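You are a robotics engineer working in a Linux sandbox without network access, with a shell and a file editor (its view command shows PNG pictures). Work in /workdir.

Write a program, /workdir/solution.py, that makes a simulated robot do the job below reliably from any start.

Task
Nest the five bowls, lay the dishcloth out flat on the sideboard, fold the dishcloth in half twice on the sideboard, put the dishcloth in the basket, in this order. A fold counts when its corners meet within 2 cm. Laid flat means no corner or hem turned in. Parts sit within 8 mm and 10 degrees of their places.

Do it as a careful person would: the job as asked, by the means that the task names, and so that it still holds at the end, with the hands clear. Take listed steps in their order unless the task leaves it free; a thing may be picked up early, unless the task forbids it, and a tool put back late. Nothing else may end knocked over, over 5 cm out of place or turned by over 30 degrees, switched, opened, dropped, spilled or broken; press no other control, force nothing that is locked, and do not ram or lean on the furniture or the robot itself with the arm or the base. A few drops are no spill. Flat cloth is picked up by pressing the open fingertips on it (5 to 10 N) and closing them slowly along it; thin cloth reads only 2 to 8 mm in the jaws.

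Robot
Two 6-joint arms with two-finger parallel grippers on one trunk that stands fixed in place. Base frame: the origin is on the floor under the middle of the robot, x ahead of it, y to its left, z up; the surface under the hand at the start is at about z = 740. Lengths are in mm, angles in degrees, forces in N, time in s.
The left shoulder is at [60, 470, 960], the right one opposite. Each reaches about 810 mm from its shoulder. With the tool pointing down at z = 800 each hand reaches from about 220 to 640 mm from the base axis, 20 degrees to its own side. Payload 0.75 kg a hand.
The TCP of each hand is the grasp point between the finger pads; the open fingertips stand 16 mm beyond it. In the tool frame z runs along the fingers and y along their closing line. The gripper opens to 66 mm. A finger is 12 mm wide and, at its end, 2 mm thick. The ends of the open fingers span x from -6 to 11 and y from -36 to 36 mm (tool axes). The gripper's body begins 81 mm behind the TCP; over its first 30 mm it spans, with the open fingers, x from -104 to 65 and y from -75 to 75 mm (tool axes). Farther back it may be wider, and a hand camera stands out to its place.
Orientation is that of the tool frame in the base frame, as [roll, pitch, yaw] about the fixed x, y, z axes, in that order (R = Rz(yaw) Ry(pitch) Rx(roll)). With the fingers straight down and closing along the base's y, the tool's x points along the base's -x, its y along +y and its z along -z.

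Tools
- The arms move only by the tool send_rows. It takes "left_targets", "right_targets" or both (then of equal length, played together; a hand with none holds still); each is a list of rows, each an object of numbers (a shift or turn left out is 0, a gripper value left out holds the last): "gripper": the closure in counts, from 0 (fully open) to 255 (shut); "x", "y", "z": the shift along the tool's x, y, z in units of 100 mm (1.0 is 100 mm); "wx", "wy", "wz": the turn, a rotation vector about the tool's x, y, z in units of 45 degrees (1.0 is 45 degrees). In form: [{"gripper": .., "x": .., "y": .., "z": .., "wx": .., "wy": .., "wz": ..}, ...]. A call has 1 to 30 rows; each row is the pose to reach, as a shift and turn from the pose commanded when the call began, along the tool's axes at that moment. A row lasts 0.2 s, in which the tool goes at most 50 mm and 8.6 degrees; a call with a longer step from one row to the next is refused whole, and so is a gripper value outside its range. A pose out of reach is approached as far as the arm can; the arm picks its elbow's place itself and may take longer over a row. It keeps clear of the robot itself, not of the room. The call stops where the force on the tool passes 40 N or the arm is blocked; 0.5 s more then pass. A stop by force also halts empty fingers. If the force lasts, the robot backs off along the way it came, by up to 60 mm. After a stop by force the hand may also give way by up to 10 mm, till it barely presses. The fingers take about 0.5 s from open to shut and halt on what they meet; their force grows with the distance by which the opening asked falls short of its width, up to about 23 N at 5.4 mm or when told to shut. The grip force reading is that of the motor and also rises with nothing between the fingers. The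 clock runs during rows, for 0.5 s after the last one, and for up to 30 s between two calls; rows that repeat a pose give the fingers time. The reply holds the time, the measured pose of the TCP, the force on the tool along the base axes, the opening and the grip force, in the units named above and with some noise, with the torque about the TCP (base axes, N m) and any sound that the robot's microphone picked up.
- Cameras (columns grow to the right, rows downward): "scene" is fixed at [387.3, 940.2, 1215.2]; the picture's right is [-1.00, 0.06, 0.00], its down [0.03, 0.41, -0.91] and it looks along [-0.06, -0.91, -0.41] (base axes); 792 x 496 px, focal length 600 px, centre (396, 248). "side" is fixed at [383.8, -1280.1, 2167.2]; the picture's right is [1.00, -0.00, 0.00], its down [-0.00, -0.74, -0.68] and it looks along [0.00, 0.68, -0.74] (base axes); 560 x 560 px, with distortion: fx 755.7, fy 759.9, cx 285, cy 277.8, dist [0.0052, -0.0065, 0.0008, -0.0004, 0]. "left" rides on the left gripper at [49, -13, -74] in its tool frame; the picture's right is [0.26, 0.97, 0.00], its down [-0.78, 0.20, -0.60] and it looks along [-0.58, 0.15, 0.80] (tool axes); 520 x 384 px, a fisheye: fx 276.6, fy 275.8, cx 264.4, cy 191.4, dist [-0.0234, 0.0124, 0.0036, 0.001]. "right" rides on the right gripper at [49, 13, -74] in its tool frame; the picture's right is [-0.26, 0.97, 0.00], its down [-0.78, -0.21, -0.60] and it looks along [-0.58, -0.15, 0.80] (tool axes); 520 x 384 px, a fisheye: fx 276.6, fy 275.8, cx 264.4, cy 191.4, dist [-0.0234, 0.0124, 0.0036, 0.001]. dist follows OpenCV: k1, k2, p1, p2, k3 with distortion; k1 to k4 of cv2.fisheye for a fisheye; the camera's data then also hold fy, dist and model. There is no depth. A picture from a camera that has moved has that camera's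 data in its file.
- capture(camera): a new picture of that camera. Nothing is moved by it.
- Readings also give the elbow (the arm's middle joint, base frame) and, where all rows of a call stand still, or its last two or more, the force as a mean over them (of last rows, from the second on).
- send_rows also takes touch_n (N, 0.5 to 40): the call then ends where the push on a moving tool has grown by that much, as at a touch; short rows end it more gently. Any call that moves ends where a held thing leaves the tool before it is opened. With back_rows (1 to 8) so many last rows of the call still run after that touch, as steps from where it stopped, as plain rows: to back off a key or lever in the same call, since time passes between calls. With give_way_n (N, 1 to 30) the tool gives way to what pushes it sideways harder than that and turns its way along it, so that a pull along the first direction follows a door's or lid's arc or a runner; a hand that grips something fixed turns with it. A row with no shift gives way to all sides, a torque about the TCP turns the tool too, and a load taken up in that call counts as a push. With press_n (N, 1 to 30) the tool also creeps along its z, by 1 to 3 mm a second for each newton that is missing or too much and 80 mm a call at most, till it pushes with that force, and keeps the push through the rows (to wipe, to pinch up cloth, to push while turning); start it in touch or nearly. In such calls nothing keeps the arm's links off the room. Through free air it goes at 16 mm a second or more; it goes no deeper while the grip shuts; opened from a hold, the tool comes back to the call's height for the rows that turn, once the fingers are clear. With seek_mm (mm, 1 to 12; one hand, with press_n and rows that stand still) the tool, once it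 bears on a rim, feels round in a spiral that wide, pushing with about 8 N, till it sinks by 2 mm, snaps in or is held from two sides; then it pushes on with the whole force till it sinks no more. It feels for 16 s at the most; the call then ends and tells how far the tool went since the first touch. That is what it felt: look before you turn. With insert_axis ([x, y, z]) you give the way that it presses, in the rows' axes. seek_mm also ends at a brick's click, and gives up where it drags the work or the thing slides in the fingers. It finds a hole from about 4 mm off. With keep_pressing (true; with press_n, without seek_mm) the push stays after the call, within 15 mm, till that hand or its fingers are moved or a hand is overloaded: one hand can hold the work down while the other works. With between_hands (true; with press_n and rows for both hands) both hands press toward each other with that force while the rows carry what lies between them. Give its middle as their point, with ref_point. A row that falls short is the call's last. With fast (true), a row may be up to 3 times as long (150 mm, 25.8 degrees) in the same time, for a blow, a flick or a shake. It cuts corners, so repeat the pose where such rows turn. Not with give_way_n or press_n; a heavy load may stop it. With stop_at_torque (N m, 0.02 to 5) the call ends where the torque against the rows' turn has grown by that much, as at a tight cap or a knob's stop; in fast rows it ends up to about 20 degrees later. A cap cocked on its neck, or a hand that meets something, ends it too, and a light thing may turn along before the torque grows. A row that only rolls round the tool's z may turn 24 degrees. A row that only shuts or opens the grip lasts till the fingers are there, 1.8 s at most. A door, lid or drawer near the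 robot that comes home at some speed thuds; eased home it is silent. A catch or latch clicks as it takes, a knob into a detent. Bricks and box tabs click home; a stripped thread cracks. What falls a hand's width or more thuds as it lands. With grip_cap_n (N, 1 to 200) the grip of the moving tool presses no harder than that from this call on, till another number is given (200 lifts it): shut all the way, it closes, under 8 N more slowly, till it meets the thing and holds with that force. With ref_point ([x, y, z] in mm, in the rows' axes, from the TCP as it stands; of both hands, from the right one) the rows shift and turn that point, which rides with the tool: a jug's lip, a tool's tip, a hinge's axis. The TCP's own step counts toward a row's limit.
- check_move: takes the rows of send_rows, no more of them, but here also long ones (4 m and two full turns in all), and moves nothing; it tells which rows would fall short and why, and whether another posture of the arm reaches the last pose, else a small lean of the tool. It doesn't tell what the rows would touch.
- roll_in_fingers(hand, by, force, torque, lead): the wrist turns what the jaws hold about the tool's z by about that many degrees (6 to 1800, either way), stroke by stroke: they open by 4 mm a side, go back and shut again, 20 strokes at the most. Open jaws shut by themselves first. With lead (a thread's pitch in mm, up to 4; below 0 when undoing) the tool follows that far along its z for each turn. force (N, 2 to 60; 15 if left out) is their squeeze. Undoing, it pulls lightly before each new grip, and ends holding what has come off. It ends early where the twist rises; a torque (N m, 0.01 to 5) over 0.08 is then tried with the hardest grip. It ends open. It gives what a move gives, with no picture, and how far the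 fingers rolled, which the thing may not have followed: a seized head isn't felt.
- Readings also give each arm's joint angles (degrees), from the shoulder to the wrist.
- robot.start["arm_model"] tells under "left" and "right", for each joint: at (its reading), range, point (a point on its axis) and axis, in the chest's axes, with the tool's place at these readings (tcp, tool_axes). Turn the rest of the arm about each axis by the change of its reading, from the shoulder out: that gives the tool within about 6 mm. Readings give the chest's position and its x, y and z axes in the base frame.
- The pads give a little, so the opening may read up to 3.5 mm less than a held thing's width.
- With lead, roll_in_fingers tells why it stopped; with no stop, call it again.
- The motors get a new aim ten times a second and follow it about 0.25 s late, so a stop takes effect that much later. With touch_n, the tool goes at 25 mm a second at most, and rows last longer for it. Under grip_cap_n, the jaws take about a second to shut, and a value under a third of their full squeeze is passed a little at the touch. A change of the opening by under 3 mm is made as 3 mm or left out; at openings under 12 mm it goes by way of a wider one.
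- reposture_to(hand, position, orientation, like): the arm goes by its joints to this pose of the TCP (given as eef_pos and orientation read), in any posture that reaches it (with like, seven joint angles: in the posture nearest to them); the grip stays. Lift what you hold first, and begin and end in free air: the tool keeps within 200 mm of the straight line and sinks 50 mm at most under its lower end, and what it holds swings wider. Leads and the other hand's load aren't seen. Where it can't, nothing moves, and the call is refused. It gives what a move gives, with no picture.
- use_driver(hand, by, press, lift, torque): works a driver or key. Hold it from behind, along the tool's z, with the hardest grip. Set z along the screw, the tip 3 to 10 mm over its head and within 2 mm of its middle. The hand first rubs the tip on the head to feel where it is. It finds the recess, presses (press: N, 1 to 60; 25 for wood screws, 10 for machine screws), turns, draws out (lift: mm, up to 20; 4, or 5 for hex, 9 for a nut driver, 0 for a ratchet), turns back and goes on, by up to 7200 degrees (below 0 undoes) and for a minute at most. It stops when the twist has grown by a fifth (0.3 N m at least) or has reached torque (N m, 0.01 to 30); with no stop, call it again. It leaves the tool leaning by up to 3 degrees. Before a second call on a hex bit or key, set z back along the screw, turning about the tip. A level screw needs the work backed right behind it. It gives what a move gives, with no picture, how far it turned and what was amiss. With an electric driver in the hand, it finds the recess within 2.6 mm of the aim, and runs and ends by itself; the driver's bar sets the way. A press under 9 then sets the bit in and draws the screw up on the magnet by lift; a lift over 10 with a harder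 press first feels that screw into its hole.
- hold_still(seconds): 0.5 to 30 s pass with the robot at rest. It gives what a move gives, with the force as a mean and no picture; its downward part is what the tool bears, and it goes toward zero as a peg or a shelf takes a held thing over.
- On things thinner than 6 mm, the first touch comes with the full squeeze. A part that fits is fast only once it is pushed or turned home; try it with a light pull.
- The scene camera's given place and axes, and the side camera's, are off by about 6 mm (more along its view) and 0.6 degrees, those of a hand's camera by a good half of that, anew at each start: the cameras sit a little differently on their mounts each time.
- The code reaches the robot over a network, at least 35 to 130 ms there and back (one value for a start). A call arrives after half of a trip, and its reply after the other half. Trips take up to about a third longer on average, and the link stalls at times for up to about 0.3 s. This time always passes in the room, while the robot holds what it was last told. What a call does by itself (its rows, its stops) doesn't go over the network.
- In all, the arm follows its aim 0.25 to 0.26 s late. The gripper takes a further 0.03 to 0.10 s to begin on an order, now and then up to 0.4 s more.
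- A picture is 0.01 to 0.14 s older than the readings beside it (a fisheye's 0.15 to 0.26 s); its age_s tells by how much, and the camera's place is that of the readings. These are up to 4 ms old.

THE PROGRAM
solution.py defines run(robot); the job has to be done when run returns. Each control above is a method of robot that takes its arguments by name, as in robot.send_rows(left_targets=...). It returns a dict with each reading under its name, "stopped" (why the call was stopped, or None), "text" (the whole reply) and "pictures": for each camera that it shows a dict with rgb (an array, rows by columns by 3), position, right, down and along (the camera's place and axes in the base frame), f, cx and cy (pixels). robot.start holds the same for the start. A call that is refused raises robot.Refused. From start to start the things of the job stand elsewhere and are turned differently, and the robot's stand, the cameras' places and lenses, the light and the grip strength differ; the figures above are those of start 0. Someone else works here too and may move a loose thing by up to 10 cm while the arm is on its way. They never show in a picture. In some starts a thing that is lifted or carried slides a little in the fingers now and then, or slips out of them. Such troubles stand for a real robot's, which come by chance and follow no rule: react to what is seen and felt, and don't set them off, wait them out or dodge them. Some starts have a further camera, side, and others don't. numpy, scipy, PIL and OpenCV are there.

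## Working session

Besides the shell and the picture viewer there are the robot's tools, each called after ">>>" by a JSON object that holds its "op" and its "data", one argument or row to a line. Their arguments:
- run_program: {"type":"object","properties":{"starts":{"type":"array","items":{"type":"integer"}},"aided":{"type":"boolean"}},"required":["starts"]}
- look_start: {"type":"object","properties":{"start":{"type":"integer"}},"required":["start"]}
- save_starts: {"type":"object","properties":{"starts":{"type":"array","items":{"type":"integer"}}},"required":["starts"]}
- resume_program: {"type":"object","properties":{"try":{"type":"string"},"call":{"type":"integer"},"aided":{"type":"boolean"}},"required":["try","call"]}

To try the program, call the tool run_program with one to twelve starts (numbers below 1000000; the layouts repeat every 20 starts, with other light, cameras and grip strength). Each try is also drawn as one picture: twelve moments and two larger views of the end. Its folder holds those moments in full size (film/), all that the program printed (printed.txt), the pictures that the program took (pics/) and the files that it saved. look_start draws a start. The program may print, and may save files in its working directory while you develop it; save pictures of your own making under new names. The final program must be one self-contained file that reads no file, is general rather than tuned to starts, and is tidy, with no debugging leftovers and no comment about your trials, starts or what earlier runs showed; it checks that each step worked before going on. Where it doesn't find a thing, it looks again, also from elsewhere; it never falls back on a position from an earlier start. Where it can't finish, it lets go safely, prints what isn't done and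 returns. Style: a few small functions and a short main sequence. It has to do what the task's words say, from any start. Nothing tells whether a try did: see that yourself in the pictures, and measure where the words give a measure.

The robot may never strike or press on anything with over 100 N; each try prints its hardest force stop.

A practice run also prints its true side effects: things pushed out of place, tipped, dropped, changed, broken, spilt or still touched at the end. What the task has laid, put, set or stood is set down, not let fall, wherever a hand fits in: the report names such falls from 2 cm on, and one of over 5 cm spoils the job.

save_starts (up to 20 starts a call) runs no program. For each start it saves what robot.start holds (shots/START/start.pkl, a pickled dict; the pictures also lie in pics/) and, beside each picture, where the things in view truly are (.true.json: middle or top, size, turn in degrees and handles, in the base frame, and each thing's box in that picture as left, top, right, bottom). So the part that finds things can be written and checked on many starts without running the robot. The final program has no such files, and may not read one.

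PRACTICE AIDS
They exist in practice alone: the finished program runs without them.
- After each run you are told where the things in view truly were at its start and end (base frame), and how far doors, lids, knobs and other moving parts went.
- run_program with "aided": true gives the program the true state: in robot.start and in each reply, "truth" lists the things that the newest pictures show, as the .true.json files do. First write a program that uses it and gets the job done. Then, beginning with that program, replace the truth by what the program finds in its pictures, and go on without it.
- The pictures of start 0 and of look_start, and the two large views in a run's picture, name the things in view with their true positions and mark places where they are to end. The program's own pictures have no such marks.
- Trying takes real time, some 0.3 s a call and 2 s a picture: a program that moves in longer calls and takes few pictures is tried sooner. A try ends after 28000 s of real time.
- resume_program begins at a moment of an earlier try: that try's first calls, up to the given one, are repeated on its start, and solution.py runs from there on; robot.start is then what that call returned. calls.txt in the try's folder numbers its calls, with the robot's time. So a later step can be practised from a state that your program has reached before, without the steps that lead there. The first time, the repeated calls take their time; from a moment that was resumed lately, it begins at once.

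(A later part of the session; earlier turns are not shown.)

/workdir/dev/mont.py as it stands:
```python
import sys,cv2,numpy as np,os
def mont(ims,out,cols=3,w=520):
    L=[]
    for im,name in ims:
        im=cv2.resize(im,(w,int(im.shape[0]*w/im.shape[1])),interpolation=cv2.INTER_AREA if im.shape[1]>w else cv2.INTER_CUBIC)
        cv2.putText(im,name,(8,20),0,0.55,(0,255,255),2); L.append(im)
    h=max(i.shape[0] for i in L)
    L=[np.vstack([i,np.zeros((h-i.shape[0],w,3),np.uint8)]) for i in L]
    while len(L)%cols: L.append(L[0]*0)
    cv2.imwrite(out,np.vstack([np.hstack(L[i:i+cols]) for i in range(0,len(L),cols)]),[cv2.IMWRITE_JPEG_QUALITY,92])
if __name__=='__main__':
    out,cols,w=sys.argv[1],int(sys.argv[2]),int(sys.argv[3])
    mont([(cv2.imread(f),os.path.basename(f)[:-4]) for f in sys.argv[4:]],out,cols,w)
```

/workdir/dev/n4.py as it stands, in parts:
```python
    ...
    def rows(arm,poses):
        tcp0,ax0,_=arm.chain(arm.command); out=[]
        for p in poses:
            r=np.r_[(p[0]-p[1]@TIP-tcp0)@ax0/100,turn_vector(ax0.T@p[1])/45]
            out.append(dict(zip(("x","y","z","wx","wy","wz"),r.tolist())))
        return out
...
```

>>> {"op": "run_program", "data": {
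  "starts": [124,125,126,127,128,129,130,131,132,133,134,135],
  "aided": true
}}

```text
start 124: the program ran to its end; ended at 500 s after 347 calls; force stops 0; side effects: none; picture: runs/089_start124/film.png
truly, at the start (base frame, mm): blue prep bowl middle [356.0, 196.0, 765.0], turned -73.0 degrees; green prep bowl middle [559.0, 363.0, 763.0], turned -86.0 degrees; yellow prep bowl middle [376.0, 356.0, 761.0], turned -77.0 degrees; orange prep bowl middle [485.0, 147.0, 759.0], turned -86.0 degrees; red prep bowl middle [547.0, 261.0, 757.0], turned -86.0 degrees; dishcloth middle [417.0, -27.0, 753.0], its own corners [[337.0, 77.0, 741.0], [332.0, -116.0, 741.0], [520.0, -131.0, 751.0], [513.0, 61.0, 741.0]], 40% lying open; sideboard top [448.0, -30.0, 740.0], turned 90.0 degrees; cloth basket top [440.0, -355.0, 744.0], turned -90.0 degrees
truly, at the end (base frame, mm): blue prep bowl middle [357.0, 317.0, 765.0], turned -73.0 degrees; green prep bowl middle [357.0, 318.0, 767.0], turned -75.0 degrees; yellow prep bowl middle [358.0, 321.0, 769.0], turned -79.0 degrees; orange prep bowl middle [359.0, 318.0, 771.0], turned -101.0 degrees; red prep bowl middle [360.0, 322.0, 773.0], turned -69.0 degrees; dishcloth middle [451.0, -364.0, 750.0], its own corners [[482.0, -251.0, 765.0], [553.0, -329.0, 747.0], [549.0, -321.0, 745.0], [483.0, -264.0, 753.0]], 33% lying open; sideboard top [448.0, -30.0, 740.0], turned 90.0 degrees; cloth basket top [440.0, -355.0, 744.0], turned -90.0 degrees; basket middle [440.0, -355.0, 762.0], turned -90.0 degrees
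Not done: a fold did not come out even.

start 125: the program ran to its end; ended at 503 s after 363 calls; force stops 0; side effects: none; picture: runs/089_start125/film.png
truly, at the start (base frame, mm): blue prep bowl middle [349.0, 220.0, 765.0], turned -79.0 degrees; green prep bowl middle [564.0, 354.0, 763.0], turned -88.0 degrees; yellow prep bowl middle [439.0, 371.0, 761.0], turned -97.0 degrees; orange prep bowl middle [465.0, 185.0, 759.0], turned -82.0 degrees; red prep bowl middle [554.0, 176.0, 757.0], turned -100.0 degrees; dishcloth middle [417.0, -27.0, 753.0], its own corners [[337.0, 77.0, 741.0], [332.0, -116.0, 741.0], [520.0, -131.0, 751.0], [513.0, 61.0, 741.0]], 40% lying open; sideboard top [448.0, -30.0, 740.0], turned 90.0 degrees; cloth basket top [440.0, -355.0, 744.0], turned -90.0 degrees; basket middle [440.0, -355.0, 762.0], turned -90.0 degrees
truly, at the end (base frame, mm): blue prep bowl middle [349.0, 317.0, 765.0], turned -78.0 degrees; green prep bowl middle [349.0, 315.0, 767.0], turned -73.0 degrees; yellow prep bowl middle [350.0, 320.0, 769.0], turned -94.0 degrees; orange prep bowl middle [349.0, 319.0, 771.0], turned -81.0 degrees; red prep bowl middle [348.0, 317.0, 773.0], turned -160.0 degrees; dishcloth middle [428.0, -356.0, 750.0], its own corners [[486.0, -263.0, 745.0], [504.0, -280.0, 748.0], [505.0, -278.0, 745.0], [489.0, -280.0, 752.0]], 27% lying open; sideboard top [448.0, -30.0, 740.0], turned 90.0 degrees; cloth basket top [440.0, -355.0, 744.0], turned -90.0 degrees; basket middle [440.0, -355.0, 762.0], turned -90.0 degrees

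start 126: the program ran to its end; ended at 484 s after 335 calls; force stops 0; side effects: none; picture: runs/089_start126/film.png
truly, at the start (base frame, mm): blue prep bowl middle [333.0, 319.0, 765.0], turned -86.0 degrees; green prep bowl middle [570.0, 343.0, 763.0], turned -83.0 degrees; yellow prep bowl middle [452.0, 373.0, 761.0], turned -89.0 degrees; orange prep bowl middle [452.0, 210.0, 759.0], turned -85.0 degrees; red prep bowl middle [587.0, 140.0, 757.0], turned -119.0 degrees; dishcloth middle [417.0, -27.0, 753.0], its own corners [[337.0, 77.0, 741.0], [332.0, -116.0, 741.0], [520.0, -131.0, 751.0], [513.0, 61.0, 741.0]], 40% lying open; sideboard top [448.0, -30.0, 740.0], turned 90.0 degrees; cloth basket top [440.0, -355.0, 744.0], turned -90.0 degrees
truly, at the end (base frame, mm): blue prep bowl middle [331.0, 317.0, 765.0], turned -87.0 degrees; green prep bowl middle [331.0, 321.0, 767.0], turned -51.0 degrees; yellow prep bowl middle [334.0, 324.0, 769.0], turned -83.0 degrees; orange prep bowl middle [330.0, 324.0, 771.0], turned -85.0 degrees; red prep bowl middle [330.0, 321.0, 773.0], turned -174.0 degrees; dishcloth middle [432.0, -347.0, 749.0], its own corners [[490.0, -251.0, 766.0], [495.0, -260.0, 748.0], [497.0, -271.0, 745.0], [495.0, -272.0, 753.0]], 28% lying open; sideboard top [448.0, -30.0, 740.0], turned 90.0 degrees; cloth basket top [440.0, -355.0, 744.0], turned -90.0 degrees; basket middle [440.0, -355.0, 762.0], turned -90.0 degrees

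start 127: the program ran to its end; ended at 510 s after 360 calls; force stops 0; side effects: none; picture: runs/089_start127/film.png
truly, at the start (base frame, mm): blue prep bowl middle [338.0, 272.0, 765.0], turned -76.0 degrees; green prep bowl middle [545.0, 360.0, 763.0], turned -85.0 degrees; yellow prep bowl middle [373.0, 383.0, 761.0], turned -89.0 degrees; orange prep bowl middle [482.0, 211.0, 759.0], turned -81.0 degrees; red prep bowl middle [570.0, 263.0, 757.0], turned -101.0 degrees; dishcloth middle [417.0, -28.0, 753.0], its own corners [[337.0, 77.0, 741.0], [332.0, -116.0, 741.0], [520.0, -131.0, 751.0], [513.0, 60.0, 741.0]], 40% lying open; sideboard top [448.0, -30.0, 740.0], turned 90.0 degrees; cloth basket top [440.0, -355.0, 744.0], turned -90.0 degrees; basket middle [440.0, -355.0, 762.0], turned -90.0 degrees
truly, at the end (base frame, mm): blue prep bowl middle [338.0, 318.0, 765.0], turned -77.0 degrees; green prep bowl middle [339.0, 320.0, 767.0], turned -72.0 degrees; yellow prep bowl middle [338.0, 316.0, 769.0], turned -90.0 degrees; orange prep bowl middle [337.0, 319.0, 771.0], turned -78.0 degrees; red prep bowl middle [338.0, 321.0, 773.0], turned -51.0 degrees; dishcloth middle [440.0, -360.0, 749.0], its own corners [[499.0, -268.0, 745.0], [528.0, -289.0, 747.0], [527.0, -293.0, 745.0], [495.0, -287.0, 753.0]], 29% lying open; sideboard top [448.0, -30.0, 740.0], turned 90.0 degrees; cloth basket top [440.0, -355.0, 744.0], turned -90.0 degrees; basket middle [440.0, -355.0, 762.0], turned -90.0 degrees

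start 128: the program ran to its end; ended at 516 s after 360 calls; force stops 0; side effects: none; picture: runs/089_start128/film.png
truly, at the start (base frame, mm): blue prep bowl middle [350.0, 206.0, 765.0], turned -69.0 degrees; green prep bowl middle [558.0, 355.0, 763.0], turned -92.0 degrees; yellow prep bowl middle [393.0, 367.0, 761.0], turned -106.0 degrees; orange prep bowl middle [503.0, 128.0, 759.0], turned -60.0 degrees; red prep bowl middle [480.0, 223.0, 757.0], turned -98.0 degrees; dishcloth middle [417.0, -28.0, 753.0], its own corners [[337.0, 77.0, 741.0], [332.0, -116.0, 741.0], [520.0, -131.0, 751.0], [513.0, 60.0, 741.0]], 40% lying open; sideboard top [448.0, -30.0, 740.0], turned 90.0 degrees; cloth basket top [440.0, -355.0, 744.0], turned -90.0 degrees; basket middle [440.0, -355.0, 762.0], turned -90.0 degrees
truly, at the end (base frame, mm): blue prep bowl middle [351.0, 318.0, 765.0], turned -67.0 degrees; green prep bowl middle [350.0, 316.0, 767.0], turned -78.0 degrees; yellow prep bowl middle [351.0, 320.0, 769.0], turned -103.0 degrees; orange prep bowl middle [351.0, 320.0, 771.0], turned -99.0 degrees; red prep bowl middle [351.0, 317.0, 773.0], turned -96.0 degrees; dishcloth middle [431.0, -346.0, 749.0], its own corners [[487.0, -251.0, 773.0], [497.0, -264.0, 747.0], [498.0, -270.0, 745.0], [497.0, -271.0, 752.0]], 27% lying open; sideboard top [448.0, -30.0, 740.0], turned 90.0 degrees; cloth basket top [440.0, -355.0, 744.0], turned -90.0 degrees; basket middle [440.0, -355.0, 762.0], turned -90.0 degrees

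start 129: the program ran to its end; ended at 496 s after 348 calls; force stops 0; side effects: none; picture: runs/089_start129/film.png
truly, at the start (base frame, mm): blue prep bowl middle [341.0, 278.0, 765.0], turned -96.0 degrees; green prep bowl middle [551.0, 367.0, 763.0], turned -95.0 degrees; yellow prep bowl middle [439.0, 359.0, 761.0], turned -89.0 degrees; orange prep bowl middle [472.0, 264.0, 759.0], turned -90.0 degrees; red prep bowl middle [559.0, 148.0, 757.0], turned -79.0 degrees; dishcloth middle [417.0, -28.0, 753.0], its own corners [[337.0, 77.0, 741.0], [332.0, -116.0, 741.0], [520.0, -131.0, 751.0], [513.0, 60.0, 741.0]], 40% lying open; sideboard top [448.0, -30.0, 740.0], turned 90.0 degrees; cloth basket top [440.0, -355.0, 744.0], turned -90.0 degrees; basket middle [440.0, -355.0, 762.0], turned -90.0 degrees
truly, at the end (base frame, mm): blue prep bowl middle [340.0, 317.0, 765.0], turned -94.0 degrees; green prep bowl middle [340.0, 313.0, 767.0], turned -80.0 degrees; yellow prep bowl middle [341.0, 317.0, 769.0], turned -86.0 degrees; orange prep bowl middle [342.0, 318.0, 771.0], turned -91.0 degrees; red prep bowl middle [341.0, 314.0, 773.0], turned -164.0 degrees; dishcloth middle [428.0, -350.0, 749.0], its own corners [[471.0, -251.0, 771.0], [491.0, -268.0, 747.0], [492.0, -269.0, 745.0], [480.0, -265.0, 754.0]], 29% lying open; sideboard top [448.0, -30.0, 740.0], turned 90.0 degrees; cloth basket top [440.0, -355.0, 744.0], turned -90.0 degrees; basket middle [440.0, -355.0, 762.0], turned -90.0 degrees

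start 130: the program ran to its end; ended at 518 s after 362 calls; force stops 0; side effects: none; picture: runs/089_start130/film.png
truly, at the start (base frame, mm): blue prep bowl middle [324.0, 262.0, 765.0], turned -92.0 degrees; green prep bowl middle [546.0, 371.0, 763.0], turned -88.0 degrees; yellow prep bowl middle [426.0, 379.0, 761.0], turned -89.0 degrees; orange prep bowl middle [589.0, 123.0, 759.0], turned -88.0 degrees; red prep bowl middle [532.0, 273.0, 757.0], turned -73.0 degrees; dishcloth middle [417.0, -28.0, 753.0], its own corners [[337.0, 77.0, 741.0], [332.0, -116.0, 741.0], [520.0, -131.0, 751.0], [513.0, 60.0, 741.0]], 40% lying open; sideboard top [448.0, -30.0, 740.0], turned 90.0 degrees; cloth basket top [440.0, -355.0, 744.0], turned -90.0 degrees; basket middle [440.0, -355.0, 762.0], turned -90.0 degrees
truly, at the end (base frame, mm): blue prep bowl middle [322.0, 321.0, 765.0], turned -91.0 degrees; green prep bowl middle [321.0, 324.0, 767.0], turned -52.0 degrees; yellow prep bowl middle [320.0, 326.0, 769.0], turned -90.0 degrees; orange prep bowl middle [322.0, 324.0, 771.0], turned -142.0 degrees; red prep bowl middle [322.0, 327.0, 773.0], turned -67.0 degrees; dishcloth middle [434.0, -354.0, 749.0], its own corners [[489.0, -258.0, 748.0], [480.0, -264.0, 747.0], [503.0, -261.0, 745.0], [507.0, -288.0, 747.0]], 30% lying open; sideboard top [448.0, -30.0, 740.0], turned 90.0 degrees; cloth basket top [440.0, -355.0, 744.0], turned -90.0 degrees; basket middle [440.0, -355.0, 762.0], turned -90.0 degrees

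start 131: the program ran to its end; ended at 530 s after 370 calls; force stops 0; side effects: none; picture: runs/089_start131/film.png
truly, at the start (base frame, mm): blue prep bowl middle [356.0, 245.0, 765.0], turned -89.0 degrees; green prep bowl middle [555.0, 349.0, 763.0], turned -82.0 degrees; yellow prep bowl middle [326.0, 363.0, 761.0], turned -91.0 degrees; orange prep bowl middle [484.0, 244.0, 759.0], turned -91.0 degrees; red prep bowl middle [562.0, 166.0, 757.0], turned -91.0 degrees; dishcloth middle [417.0, -27.0, 753.0], its own corners [[337.0, 77.0, 741.0], [332.0, -116.0, 741.0], [520.0, -131.0, 751.0], [513.0, 61.0, 741.0]], 40% lying open; sideboard top [448.0, -30.0, 740.0], turned 90.0 degrees; cloth basket top [440.0, -355.0, 744.0], turned -90.0 degrees; basket middle [440.0, -355.0, 762.0], turned -90.0 degrees
truly, at the end (base frame, mm): blue prep bowl middle [355.0, 323.0, 765.0], turned -87.0 degrees; green prep bowl middle [357.0, 321.0, 767.0], turned -69.0 degrees; yellow prep bowl middle [359.0, 326.0, 769.0], turned -90.0 degrees; orange prep bowl middle [357.0, 325.0, 771.0], turned -85.0 degrees; red prep bowl middle [358.0, 323.0, 773.0], turned -161.0 degrees; dishcloth middle [429.0, -350.0, 749.0], its own corners [[483.0, -251.0, 771.0], [501.0, -279.0, 747.0], [500.0, -283.0, 745.0], [488.0, -265.0, 756.0]], 29% lying open; sideboard top [448.0, -30.0, 740.0], turned 90.0 degrees; cloth basket top [440.0, -355.0, 744.0], turned -90.0 degrees; basket middle [440.0, -355.0, 762.0], turned -90.0 degrees

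start 132: the program ran to its end; ended at 507 s after 363 calls; force stops 0; side effects: none; picture: runs/089_start132/film.png
truly, at the start (base frame, mm): blue prep bowl middle [343.0, 242.0, 765.0], turned -107.0 degrees; green prep bowl middle [566.0, 363.0, 763.0], turned -101.0 degrees; yellow prep bowl middle [401.0, 369.0, 761.0], turned -70.0 degrees; orange prep bowl middle [475.0, 144.0, 759.0], turned -56.0 degrees; red prep bowl middle [582.0, 176.0, 757.0], turned -100.0 degrees; dishcloth middle [417.0, -28.0, 753.0], its own corners [[337.0, 77.0, 741.0], [332.0, -116.0, 741.0], [520.0, -131.0, 751.0], [513.0, 60.0, 741.0]], 40% lying open; sideboard top [448.0, -30.0, 740.0], turned 90.0 degrees; cloth basket top [440.0, -355.0, 744.0], turned -90.0 degrees; basket middle [440.0, -355.0, 762.0], turned -90.0 degrees
truly, at the end (base frame, mm): blue prep bowl middle [344.0, 319.0, 765.0], turned -108.0 degrees; green prep bowl middle [347.0, 318.0, 767.0], turned -91.0 degrees; yellow prep bowl middle [348.0, 322.0, 769.0], turned -73.0 degrees; orange prep bowl middle [346.0, 319.0, 771.0], turned -87.0 degrees; red prep bowl middle [347.0, 322.0, 773.0], turned -47.0 degrees; dishcloth middle [436.0, -356.0, 749.0], its own corners [[499.0, -262.0, 748.0], [508.0, -270.0, 746.0], [489.0, -264.0, 745.0], [503.0, -289.0, 752.0]], 28% lying open; sideboard top [448.0, -30.0, 740.0], turned 90.0 degrees; cloth basket top [440.0, -355.0, 744.0], turned -90.0 degrees; basket middle [440.0, -355.0, 762.0], turned -90.0 degrees

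start 133: the program ran to its end; ended at 491 s after 339 calls; force stops 0; side effects: none; picture: runs/089_start133/film.png
truly, at the start (base frame, mm): blue prep bowl middle [351.0, 196.0, 765.0], turned -73.0 degrees; green prep bowl middle [561.0, 363.0, 763.0], turned -86.0 degrees; yellow prep bowl middle [393.0, 359.0, 761.0], turned -106.0 degrees; orange prep bowl middle [473.0, 212.0, 759.0], turned -88.0 degrees; red prep bowl middle [583.0, 139.0, 757.0], turned -56.0 degrees; dishcloth middle [417.0, -28.0, 753.0], its own corners [[337.0, 77.0, 741.0], [332.0, -116.0, 741.0], [520.0, -131.0, 751.0], [513.0, 60.0, 741.0]], 40% lying open; sideboard top [448.0, -30.0, 740.0], turned 90.0 degrees; cloth basket top [440.0, -355.0, 744.0], turned -90.0 degrees; basket middle [440.0, -355.0, 762.0], turned -90.0 degrees
truly, at the end (base frame, mm): blue prep bowl middle [352.0, 319.0, 765.0], turned -75.0 degrees; green prep bowl middle [353.0, 318.0, 767.0], turned -71.0 degrees; yellow prep bowl middle [353.0, 322.0, 769.0], turned -105.0 degrees; orange prep bowl middle [354.0, 320.0, 771.0], turned -89.0 degrees; red prep bowl middle [354.0, 324.0, 773.0], turned -18.0 degrees; dishcloth middle [429.0, -353.0, 750.0], its own corners [[488.0, -262.0, 745.0], [506.0, -276.0, 747.0], [507.0, -279.0, 745.0], [488.0, -278.0, 751.0]], 27% lying open; sideboard top [448.0, -30.0, 740.0], turned 90.0 degrees; cloth basket top [440.0, -355.0, 744.0], turned -90.0 degrees; basket middle [440.0, -355.0, 762.0], turned -90.0 degrees

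start 134: the program ran to its end; ended at 555 s after 375 calls; force stops 0; side effects: none; picture: runs/089_start134/film.png
truly, at the start (base frame, mm): blue prep bowl middle [333.0, 201.0, 765.0], turned -99.0 degrees; green prep bowl middle [572.0, 354.0, 763.0], turned -90.0 degrees; yellow prep bowl middle [464.0, 382.0, 761.0], turned -90.0 degrees; orange prep bowl middle [504.0, 167.0, 759.0], turned -80.0 degrees; red prep bowl middle [545.0, 250.0, 757.0], turned -77.0 degrees; dishcloth middle [417.0, -27.0, 753.0], its own corners [[337.0, 77.0, 741.0], [332.0, -116.0, 741.0], [520.0, -131.0, 751.0], [513.0, 61.0, 741.0]], 40% lying open; sideboard top [448.0, -30.0, 740.0], turned 90.0 degrees; cloth basket top [440.0, -355.0, 744.0], turned -90.0 degrees; basket middle [440.0, -355.0, 762.0], turned -90.0 degrees
truly, at the end (base frame, mm): blue prep bowl middle [334.0, 317.0, 765.0], turned -100.0 degrees; green prep bowl middle [337.0, 316.0, 767.0], turned -67.0 degrees; yellow prep bowl middle [337.0, 320.0, 769.0], turned -97.0 degrees; orange prep bowl middle [334.0, 317.0, 771.0], turned -117.0 degrees; red prep bowl middle [336.0, 321.0, 773.0], turned -55.0 degrees; dishcloth middle [429.0, -351.0, 749.0], its own corners [[488.0, -261.0, 745.0], [510.0, -276.0, 747.0], [511.0, -279.0, 745.0], [487.0, -278.0, 751.0]], 28% lying open; sideboard top [448.0, -30.0, 740.0], turned 90.0 degrees; cloth basket top [440.0, -355.0, 744.0], turned -90.0 degrees; basket middle [440.0, -355.0, 762.0], turned -90.0 degrees

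start 135: the program ran to its end; ended at 514 s after 346 calls; force stops 0; side effects: none; picture: runs/089_start135/film.png
truly, at the start (base frame, mm): blue prep bowl middle [358.0, 226.0, 765.0], turned -93.0 degrees; green prep bowl middle [552.0, 358.0, 763.0], turned -93.0 degrees; yellow prep bowl middle [417.0, 358.0, 761.0], turned -78.0 degrees; orange prep bowl middle [481.0, 238.0, 759.0], turned -82.0 degrees; red prep bowl middle [537.0, 131.0, 757.0], turned -105.0 degrees; dishcloth middle [417.0, -28.0, 753.0], its own corners [[337.0, 77.0, 741.0], [332.0, -116.0, 741.0], [520.0, -131.0, 751.0], [513.0, 60.0, 741.0]], 40% lying open; sideboard top [448.0, -30.0, 740.0], turned 90.0 degrees; cloth basket top [440.0, -355.0, 744.0], turned -90.0 degrees; basket middle [440.0, -355.0, 762.0], turned -90.0 degrees
truly, at the end (base frame, mm): blue prep bowl middle [358.0, 319.0, 765.0], turned -96.0 degrees; green prep bowl middle [361.0, 319.0, 767.0], turned -91.0 degrees; yellow prep bowl middle [358.0, 322.0, 769.0], turned -81.0 degrees; orange prep bowl middle [361.0, 323.0, 771.0], turned -66.0 degrees; red prep bowl middle [361.0, 321.0, 773.0], turned -170.0 degrees; dishcloth middle [438.0, -353.0, 749.0], its own corners [[507.0, -266.0, 747.0], [517.0, -278.0, 747.0], [517.0, -282.0, 745.0], [504.0, -283.0, 751.0]], 28% lying open; sideboard top [448.0, -30.0, 740.0], turned 90.0 degrees; cloth basket top [440.0, -355.0, 744.0], turned -90.0 degrees; basket middle [440.0, -355.0, 762.0], turned -90.0 degrees
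```

```bash
cd /workdir; for s in 124 125 126 127 128 129 130 131 132 133 134 135; do echo "== $s $(grep -h ' V ' runs/089_start$s/trace.txt | cut -c8-30)"; grep -hE ' (hanging|in|turn|hover|low|out|checkpoint fold2|rim) ' runs/089_start$s/trace.txt | tail -8 | sed -e 's/^[0-9]* #[0-9]* //' -e 's/ top [0-9]* open.*//' -e 's/\.0\b//g' -e 's/, /,/g'| cut -c1-140; done
```

```text
== 124 {'H': 147, 'over': 4, '
in 2.5 [-1.1 -0.4 -1.2] [[14.6,14.1],[22.2,45]] | GAPS [6,29,13] [-2,4,2] NL [377,85,807] NR [477,-184,741]
turn [468. -80. 883.] | GAPS [-10,18,21] [-3,1,-2] NL [475,-67,893] NR [522,53,743]
hover [469.  66. 804.] [479.  72. 743.] [[43,-19],[40,-17]] | GAPS [-10,18,20] [-3,2,-2] NL [478,78,814] NR [522,53,743]
low [464.  58. 754.] | SPREAD 77.2 at [493,68,758] [[-20,2,6],[27,-12,-15],[24,-11,-17],[-30,20,26]]
out | GAPS [-20,19,0] [-4,1,-2] NL [452,95,741] NR [520,56,743]
checkpoint fold2 | GAPS [-19,20,0] [-4,1,-2] NL [452,95,741] NR [520,56,743]
rim | GAPS [-1,-3,-16] [-3,9,-2] NL [475,-250,779] NR [546,-310,747]
UNFINISHED a fold did not come out even
== 125 {'H': 154, 'over': 4, '
hanging [-24.2  77.3 -93.5] 124 [[-12.2,-2.1,2.2],[1.8,-4.1,-3.8]]
in 2.2 [-4.   1.3 -1.5] [[4.5,16.5],[5.1,5.9]] | GAPS [1,-8,-7] [0,-3,1] NL [373,111,839] NR [477,-185,741]
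turn [459. -81. 894.] | GAPS [-3,-9,-6] [0,4,-2] NL [458,-68,903] NR [433,108,743]
hover [460.  66. 805.] [438. 114. 743.] [[-4,-6],[-5,-2]] | SPREAD 84.9 at [446,92,776] [[14,-13,38],[-12,16,-34],[-14,20,-36],[12,-22,32]]
low [423.  98. 754.] | SPREAD 23.8 at [428,107,751] [[-2,4,13],[4,-1,-9],[4,3,-10],[-6,-5,7]]
out | SPREAD 30.5 at [424,118,743] [[-8,16,-2],[8,-10,-1],[6,-6,-2],[-6,2,4]]
checkpoint fold2 | SPREAD 30.5 at [424,118,743] [[-8,16,-2],[8,-10,-1],[6,-6,-2],[-6,2,4]]
rim | SPREAD 28.7 at [493,-263,752] [[-11,11,9],[9,-4,-4],[9,-2,-7],[-7,-4,2]]
== 126 {'H': 140, 'over': 0, '
hanging [-27.2  84.9 -82.6] 122 [[-15.2,2.6,-0.7],[-0.2,-7.4,-16.7]]
in 2.5 [-0.3 -1.3  0.1] [[18.5,23.7],[22.5,2.8]] | GAPS [2,-14,-16] [2,0,2] NL [369,130,845] NR [475,-176,741]
turn [452. -82. 877.] | GAPS [3,-16,-10] [1,-13,-2] NL [464,-63,888] NR [422,115,743]
hover [455.  66. 803.] [428. 112. 743.] [[-6,3],[-5,-10]] | SPREAD 89.7 at [445,93,776] [[21,-8,38],[-23,22,-32],[-22,9,-34],[24,-24,28]]
low [414.  93. 755.] | SPREAD 26.6 at [423,106,751] [[1,6,14],[-3,8,-8],[-2,-5,-10],[4,-10,5]]
out | SPREAD 33.2 at [418,117,746] [[-4,16,-2],[2,-3,-2],[4,-16,-6],[-2,3,10]]
checkpoint fold2 | SPREAD 33.2 at [418,117,746] [[-4,16,-2],[2,-3,-2],[4,-16,-6],[-2,3,10]]
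rim | SPREAD 34.9 at [498,-254,761] [[-3,4,18],[0,2,0],[2,-2,-16],[0,-4,-2]]
== 127 {'H': 147, 'over': 0, '
hanging [ -26.7   76.6 -100.6] 129 [[-11.3,-2.5,0.6],[2.7,-3.5,-2.4]]
in 2.5 [ 1.8 -2.1  0.5] [[14.1,17.9],[12.1,10.5]] | GAPS [3,-7,-3] [1,2,1] NL [367,116,828] NR [474,-185,741]
turn [459. -82. 880.] | GAPS [1,-5,-1] [-1,-4,-2] NL [463,-71,890] NR [446,114,743]
hover [465.  65. 805.] [453. 115. 743.] [[-6,-2],[-8,-5]] | SPREAD 86.3 at [458,93,778] [[11,-16,37],[-11,20,-35],[-13,17,-37],[13,-21,36]]
low [438.  96. 754.] | SPREAD 23.4 at [444,108,752] [[-3,0,12],[3,4,-10],[1,1,-12],[-1,-5,10]]
out | SPREAD 39.6 at [430,122,743] [[-15,15,-2],[15,-9,0],[14,-12,-2],[-15,7,3]]
checkpoint fold2 | SPREAD 39.6 at [430,122,743] [[-15,15,-2],[15,-9,0],[14,-12,-2],[-15,6,4]]
rim | SPREAD 40.3 at [508,-268,751] [[-14,16,8],[16,-4,-4],[16,-8,-6],[-17,-4,3]]
== 128 {'H': 154, 'over': 0, '
hanging [-28.3  81.2 -87.4] 123 [[-7.8,-0.3,0.1],[7.2,-6.3,-9.9]]
in 2.2 [-0.2 -1.5  2. ] [[13,18.2],[14.8,4.1]] | GAPS [2,-10,-10] [1,3,1] NL [369,119,844] NR [479,-178,741]
turn [457. -77. 889.] | GAPS [-1,-12,-6] [2,-8,-2] NL [467,-61,898] NR [417,111,743]
hover [455.  66. 803.] [421. 112. 743.] [[-4,0],[-3,-9]] | SPREAD 89.6 at [441,92,776] [[24,-10,36],[-24,20,-32],[-23,11,-34],[24,-22,30]]
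low [406.  94. 754.] | SPREAD 22.6 at [415,106,751] [[1,3,12],[-2,7,-8],[-1,-2,-10],[1,-9,5]]
out | SPREAD 22.3 at [413,115,746] [[-1,12,-2],[0,-2,-2],[1,-10,-4],[-1,1,8]]
checkpoint fold2 | SPREAD 22.3 at [412,115,745] [[-1,12,-2],[1,-2,-2],[2,-10,-4],[-1,1,8]]
rim | SPREAD 46.7 at [494,-252,764] [[-8,4,28],[3,0,-6],[4,0,-18],[2,-4,-4]]
== 129 {'H': 140, 'over': 4, '
hanging [-25.4  77.1 -95.7] 126 [[-2.8,-2.6,0.2],[10.2,-4.6,-2.8]]
in 2.4 [ 2.  -0.2  0.3] [[12.1,11.9],[12.2,5.5]] | GAPS [2,-5,-4] [1,3,1] NL [379,111,830] NR [478,-184,741]
turn [460. -81. 877.] | GAPS [-2,-5,-3] [4,-9,-1] NL [474,-73,886] NR [419,124,742]
hover [461.  66. 803.] [419. 125. 743.] [[-0,-1],[4,-10]] | GAPS [-2,-6,-4] [4,-9,-1] NL [475,74,812] NR [419,124,742]
low [404. 110. 754.] | SPREAD 21.9 at [416,117,751] [[2,2,11],[-4,5,-9],[0,-4,-10],[0,-4,8]]
out | SPREAD 30.1 at [414,128,745] [[-4,14,-3],[4,-4,-3],[6,-14,-4],[-6,6,9]]
checkpoint fold2 | SPREAD 30.1 at [414,128,745] [[-4,14,-3],[4,-4,-3],[6,-14,-4],[-6,6,9]]
rim | SPREAD 42.5 at [486,-254,760] [[-10,4,23],[7,0,-13],[8,-2,-15],[-5,0,6]]
== 130 {'H': 147, 'over': 4, '
hanging [  0.1  90.1 -79. ] 120 [[-2.7,0.4,1.9],[1.3,-3.6,-7.1]]
in 2.4 [ 2.3 -1.5 -0.3] [[12.8,23.2],[17,12.3]] | GAPS [5,-6,-10] [21,7,0] NL [404,135,853] NR [462,-184,741]
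turn [449. -80. 884.] | GAPS [0,-10,-4] [19,0,-2] NL [464,-61,895] NR [461,116,743]
hover [454.  66. 804.] [469. 116. 743.] [[-8,-0],[12,-1]] | SPREAD 82 at [470,98,778] [[-2,-12,38],[-8,18,-35],[12,17,-37],[-2,-22,34]]
low [454. 102. 754.] | SPREAD 28 at [470,118,753] [[-1,4,13],[-8,2,-9],[11,0,-12],[-1,-6,9]]
out | SPREAD 19.1 at [470,120,744] [[-1,8,0],[-8,-2,-1],[11,-2,-3],[-1,-4,3]]
checkpoint fold2 | SPREAD 21.1 at [469,120,744] [[-2,8,0],[-9,-1,-1],[12,-2,-3],[-1,-4,3]]
rim | SPREAD 34.9 at [497,-258,758] [[-6,7,9],[-14,4,2],[8,6,1],[11,-16,-11]]
== 131 {'H': 154, 'over': 4, '
hanging [-26.3  82.  -95.8] 129 [[-2.4,-1.3,-1],[8.6,-9.3,-6]]
in 2.2 [-1.4 -0.6 -1.6] [[12.6,13.7],[8.3,1.8]] | GAPS [2,-12,-4] [-1,3,2] NL [373,118,830] NR [476,-182,741]
turn [461. -83. 892.] | GAPS [-2,-12,-7] [0,-11,-2] NL [470,-70,901] NR [416,119,743]
hover [465.  66. 805.] [417. 119. 743.] [[-1,0],[-1,-10]] | GAPS [-1,-11,-8] [0,-10,-2] NL [473,79,814] NR [416,119,743]
low [403. 105. 754.] | SPREAD 25.1 at [412,118,751] [[0,0,12],[0,11,-7],[0,1,-10],[0,-11,5]]
out | SPREAD 30.3 at [405,130,750] [[-7,12,-2],[6,0,-6],[7,-10,-8],[-5,0,18]]
checkpoint fold2 | SPREAD 48 at [401,138,742] [[-14,22,-1],[10,-10,1],[11,-20,-1],[-7,8,1]]
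rim | SPREAD 45 at [492,-259,760] [[-10,9,23],[8,-5,-13],[6,-9,-15],[-6,4,6]]
== 132 {'H': 140, 'over': 0, '
hanging [-21.   88.  -93.8] 130 [[0.3,-0.1,0.6],[11.3,-11.1,-5.4]]
in 2.2 [ 1.9 -2.2  0.1] [[10.4,18.9],[7.3,3.5]] | GAPS [1,-14,-7] [1,3,1] NL [384,127,837] NR [477,-181,741]
turn [461. -83. 878.] | GAPS [-2,-12,-8] [-21,5,0] NL [470,-69,889] NR [449,114,741]
hover [464.  66. 804.] [448. 115. 743.] [[1,-1],[-20,4]] | GAPS [-1,-11,-8] [-21,5,0] NL [473,79,814] NR [449,114,741]
low [434.  96. 755.] | SPREAD 29.2 at [441,108,751] [[3,0,14],[8,4,-10],[-12,8,-10],[1,-12,6]]
out | SPREAD 21.4 at [434,118,743] [[0,10,-1],[10,-3,-2],[-10,1,-2],[0,-7,5]]
checkpoint fold2 | SPREAD 21.4 at [434,118,743] [[0,10,-2],[10,-3,-2],[-10,1,-2],[0,-7,5]]
rim | SPREAD 25.1 at [500,-258,757] [[-1,6,8],[8,2,-4],[-10,6,-1],[2,-16,-3]]
== 133 {'H': 147, 'over': 0, '
hanging [-23.9  75.1 -96.9] 125 [[-1.9,-1.7,1],[11.1,-1.7,-2]]
in 2.3 [-0.4 -1.  -0.1] [[10.3,18.1],[10.4,11.7]] | GAPS [1,-5,-4] [2,3,1] NL [386,114,834] NR [487,-185,741]
turn [461. -80. 885.] | GAPS [0,-5,-2] [2,-4,-1] NL [478,-66,893] NR [455,110,742]
hover [461.  65. 805.] [447. 111. 743.] [[8,-1],[10,-4]] | SPREAD 82.3 at [468,92,777] [[12,-14,37],[-12,18,-35],[-10,14,-36],[12,-18,35]]
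low [432.  91. 754.] | SPREAD 23.4 at [453,104,752] [[-4,0,12],[3,4,-10],[4,0,-10],[-4,-6,8]]
out | SPREAD 18.7 at [451,113,743] [[-5,8,0],[5,-4,-1],[6,-7,-2],[-6,2,4]]
checkpoint fold2 | SPREAD 18.6 at [451,113,743] [[-5,8,-1],[5,-4,-1],[6,-7,-2],[-6,2,4]]
rim | SPREAD 27 at [499,-263,751] [[-9,11,6],[9,-2,-4],[10,-4,-6],[-10,-4,4]]
== 134 {'H': 154, 'over': 0, '
hanging [  -6.5   79.6 -101.8] 129 [[-5.8,-5.3,-2.9],[4.2,-1.3,-2.9]]
in 2.3 [-0.8 -0.2 -0.8] [[14,20.9],[15,18.9]] | GAPS [3,-1,-2] [3,4,1] NL [405,125,827] NR [481,-187,741]
turn [461. -81. 891.] | GAPS [4,-1,1] [0,-3,-2] NL [475,-66,900] NR [488,117,743]
hover [467.  66. 805.] [484. 116. 743.] [[4,-0],[4,-2]] | SPREAD 82.2 at [484,98,778] [[-6,-16,36],[4,18,-36],[4,16,-38],[-3,-17,38]]
low [470.  98. 754.] | SPREAD 25.3 at [485,114,754] [[-4,0,10],[3,2,-10],[3,-2,-12],[-1,0,12]]
out | SPREAD 24.2 at [479,121,744] [[-10,8,-2],[9,-4,-1],[9,-7,-3],[-8,4,5]]
checkpoint fold2 | SPREAD 23.5 at [480,121,744] [[-10,8,-2],[8,-4,0],[8,-7,-2],[-8,3,4]]
rim | SPREAD 32 at [496,-263,751] [[-12,11,9],[10,-1,-4],[12,-4,-6],[-12,-5,2]]
== 135 {'H': 140, 'over': 4, '
hanging [-24.3  80.3 -97.5] 129 [[-1.4,-0.5,-0.4],[10.6,-1.5,-2.4]]
in 2.5 [ 0.7 -0.  -0.8] [[13,18.6],[11.7,12.1]] | GAPS [2,-6,-3] [1,4,1] NL [381,122,832] NR [479,-182,741]
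turn [463. -81. 881.] | GAPS [1,-4,-2] [0,-4,-2] NL [474,-67,890] NR [460,114,743]
hover [464.  66. 804.] [458. 112. 743.] [[3,1],[2,-3]] | SPREAD 79 at [468,94,777] [[6,-14,35],[-7,18,-34],[-8,14,-36],[8,-18,34]]
low [444.  97. 754.] | SPREAD 23 at [458,110,752] [[-4,2,11],[3,2,-9],[2,-2,-11],[-2,-2,9]]
out | SPREAD 19 at [456,116,744] [[-4,10,0],[5,-4,0],[4,-8,-2],[-4,2,2]]
checkpoint fold2 | SPREAD 19 at [456,116,744] [[-4,10,0],[5,-4,0],[4,-8,-2],[-4,2,2]]
rim | SPREAD 20.3 at [510,-264,749] [[-5,11,2],[6,0,-2],[6,-5,-4],[-8,-5,3]]
```

```bash
cd /workdir && cat dev/show.sh dev/crop.py | head -40; ls runs/089_start128/pics | tail -32 | tr '\n' ' '
```

```text
cd /workdir; date; d=$(ls -d runs/$1_*|head -1); cat $d/trace.txt | cut -c1-260; rm -f v/a.jpg v/b.jpg
python3 dev/crop.py v/b.jpg 4 200 130 320 270 1.3 $d/pics/*scene.png; python3 dev/mont.py v/c.jpg 4 416 $(ls $d/pics/*.png | grep -v scene | tail -${2:-4})
python3 -c "
import cv2,numpy as np
a,b=cv2.imread('v/b.jpg'),cv2.imread('v/c.jpg'); w=max(a.shape[1],b.shape[1])
cv2.imwrite('v/a.jpg',np.vstack([np.pad(i,((0,0),(0,w-i.shape[1]),(0,0))) for i in (a,b)]))"
import sys,cv2,numpy as np,os
# crop.py out cols x y w h k files...
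out,cols,x,y,w,h=sys.argv[1],*map(int,sys.argv[2:7]); k=float(sys.argv[7]); L=[]
for f in sys.argv[8:]:
    im=cv2.resize(cv2.imread(f)[y:y+h,x:x+w],None,fx=k,fy=k,interpolation=cv2.INTER_CUBIC)
    im=(255*(im/255.)**0.75).astype(np.uint8)
    cv2.putText(im,os.path.basename(f)[:-4],(5,16),0,0.5,(0,255,255),1); L.append(im)
while len(L)%cols: L.append(L[0]*0)
cv2.imwrite(out,np.vstack([np.hstack(L[i:i+cols]) for i in range(0,len(L),cols)]),[cv2.IMWRITE_JPEG_QUALITY,92])
286_scene.json 286_scene.png 291_right.json 291_right.png 292_scene.json 292_scene.png 295_left.json 295_left.png 318_left.json 318_left.png 320_left.json 320_left.png 338_scene.json 338_scene.png 345_scene.json 345_scene.png 356_left.json 356_left.png 357_scene.json 357_scene.png 367_scene.json 367_scene.png 374_right.json 374_right.png 376_right.json 376_right.png 377_scene.json 377_scene.png 398_right.json 398_right.png 399_scene.json 399_scene.png 
```

```bash
cd /workdir && cat > dev/st.py <<'E'
# st.py run n_scene n_hand starts... : per start a row of the last scene crops and hand pictures
import sys,glob,cv2,numpy as np
run=sys.argv[1]; sel=sys.argv[2].split(','); rows=[]
for s in sys.argv[3:]:
    d='runs/%s_start%s/pics/'%(run,s); L=[]
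    for c in sel:
        f=sorted(glob.glob(d+'*_%s.png'%dict(s='scene',l='left',r='right')[c[0]]))[-int(c[1:])]; im=cv2.imread(f)
        im=im[130:370,220:520] if c[0]=='s' else im[0:352,40:480]
        im=cv2.resize(im,(325,260),interpolation=cv2.INTER_CUBIC); im=(255*(im/255.)**0.75).astype(np.uint8)
        cv2.putText(im,s+' '+f.split('/')[-1][:-4],(5,16),0,0.5,(0,255,255),1); L.append(im)
    rows.append(np.hstack(L))
cv2.imwrite('v/a.jpg',np.vstack(rows),[cv2.IMWRITE_JPEG_QUALITY,90])
E
python3 dev/st.py 089 l3,s6,s5,s4,r2 128 131 134 135
```

```text
(no output)
```

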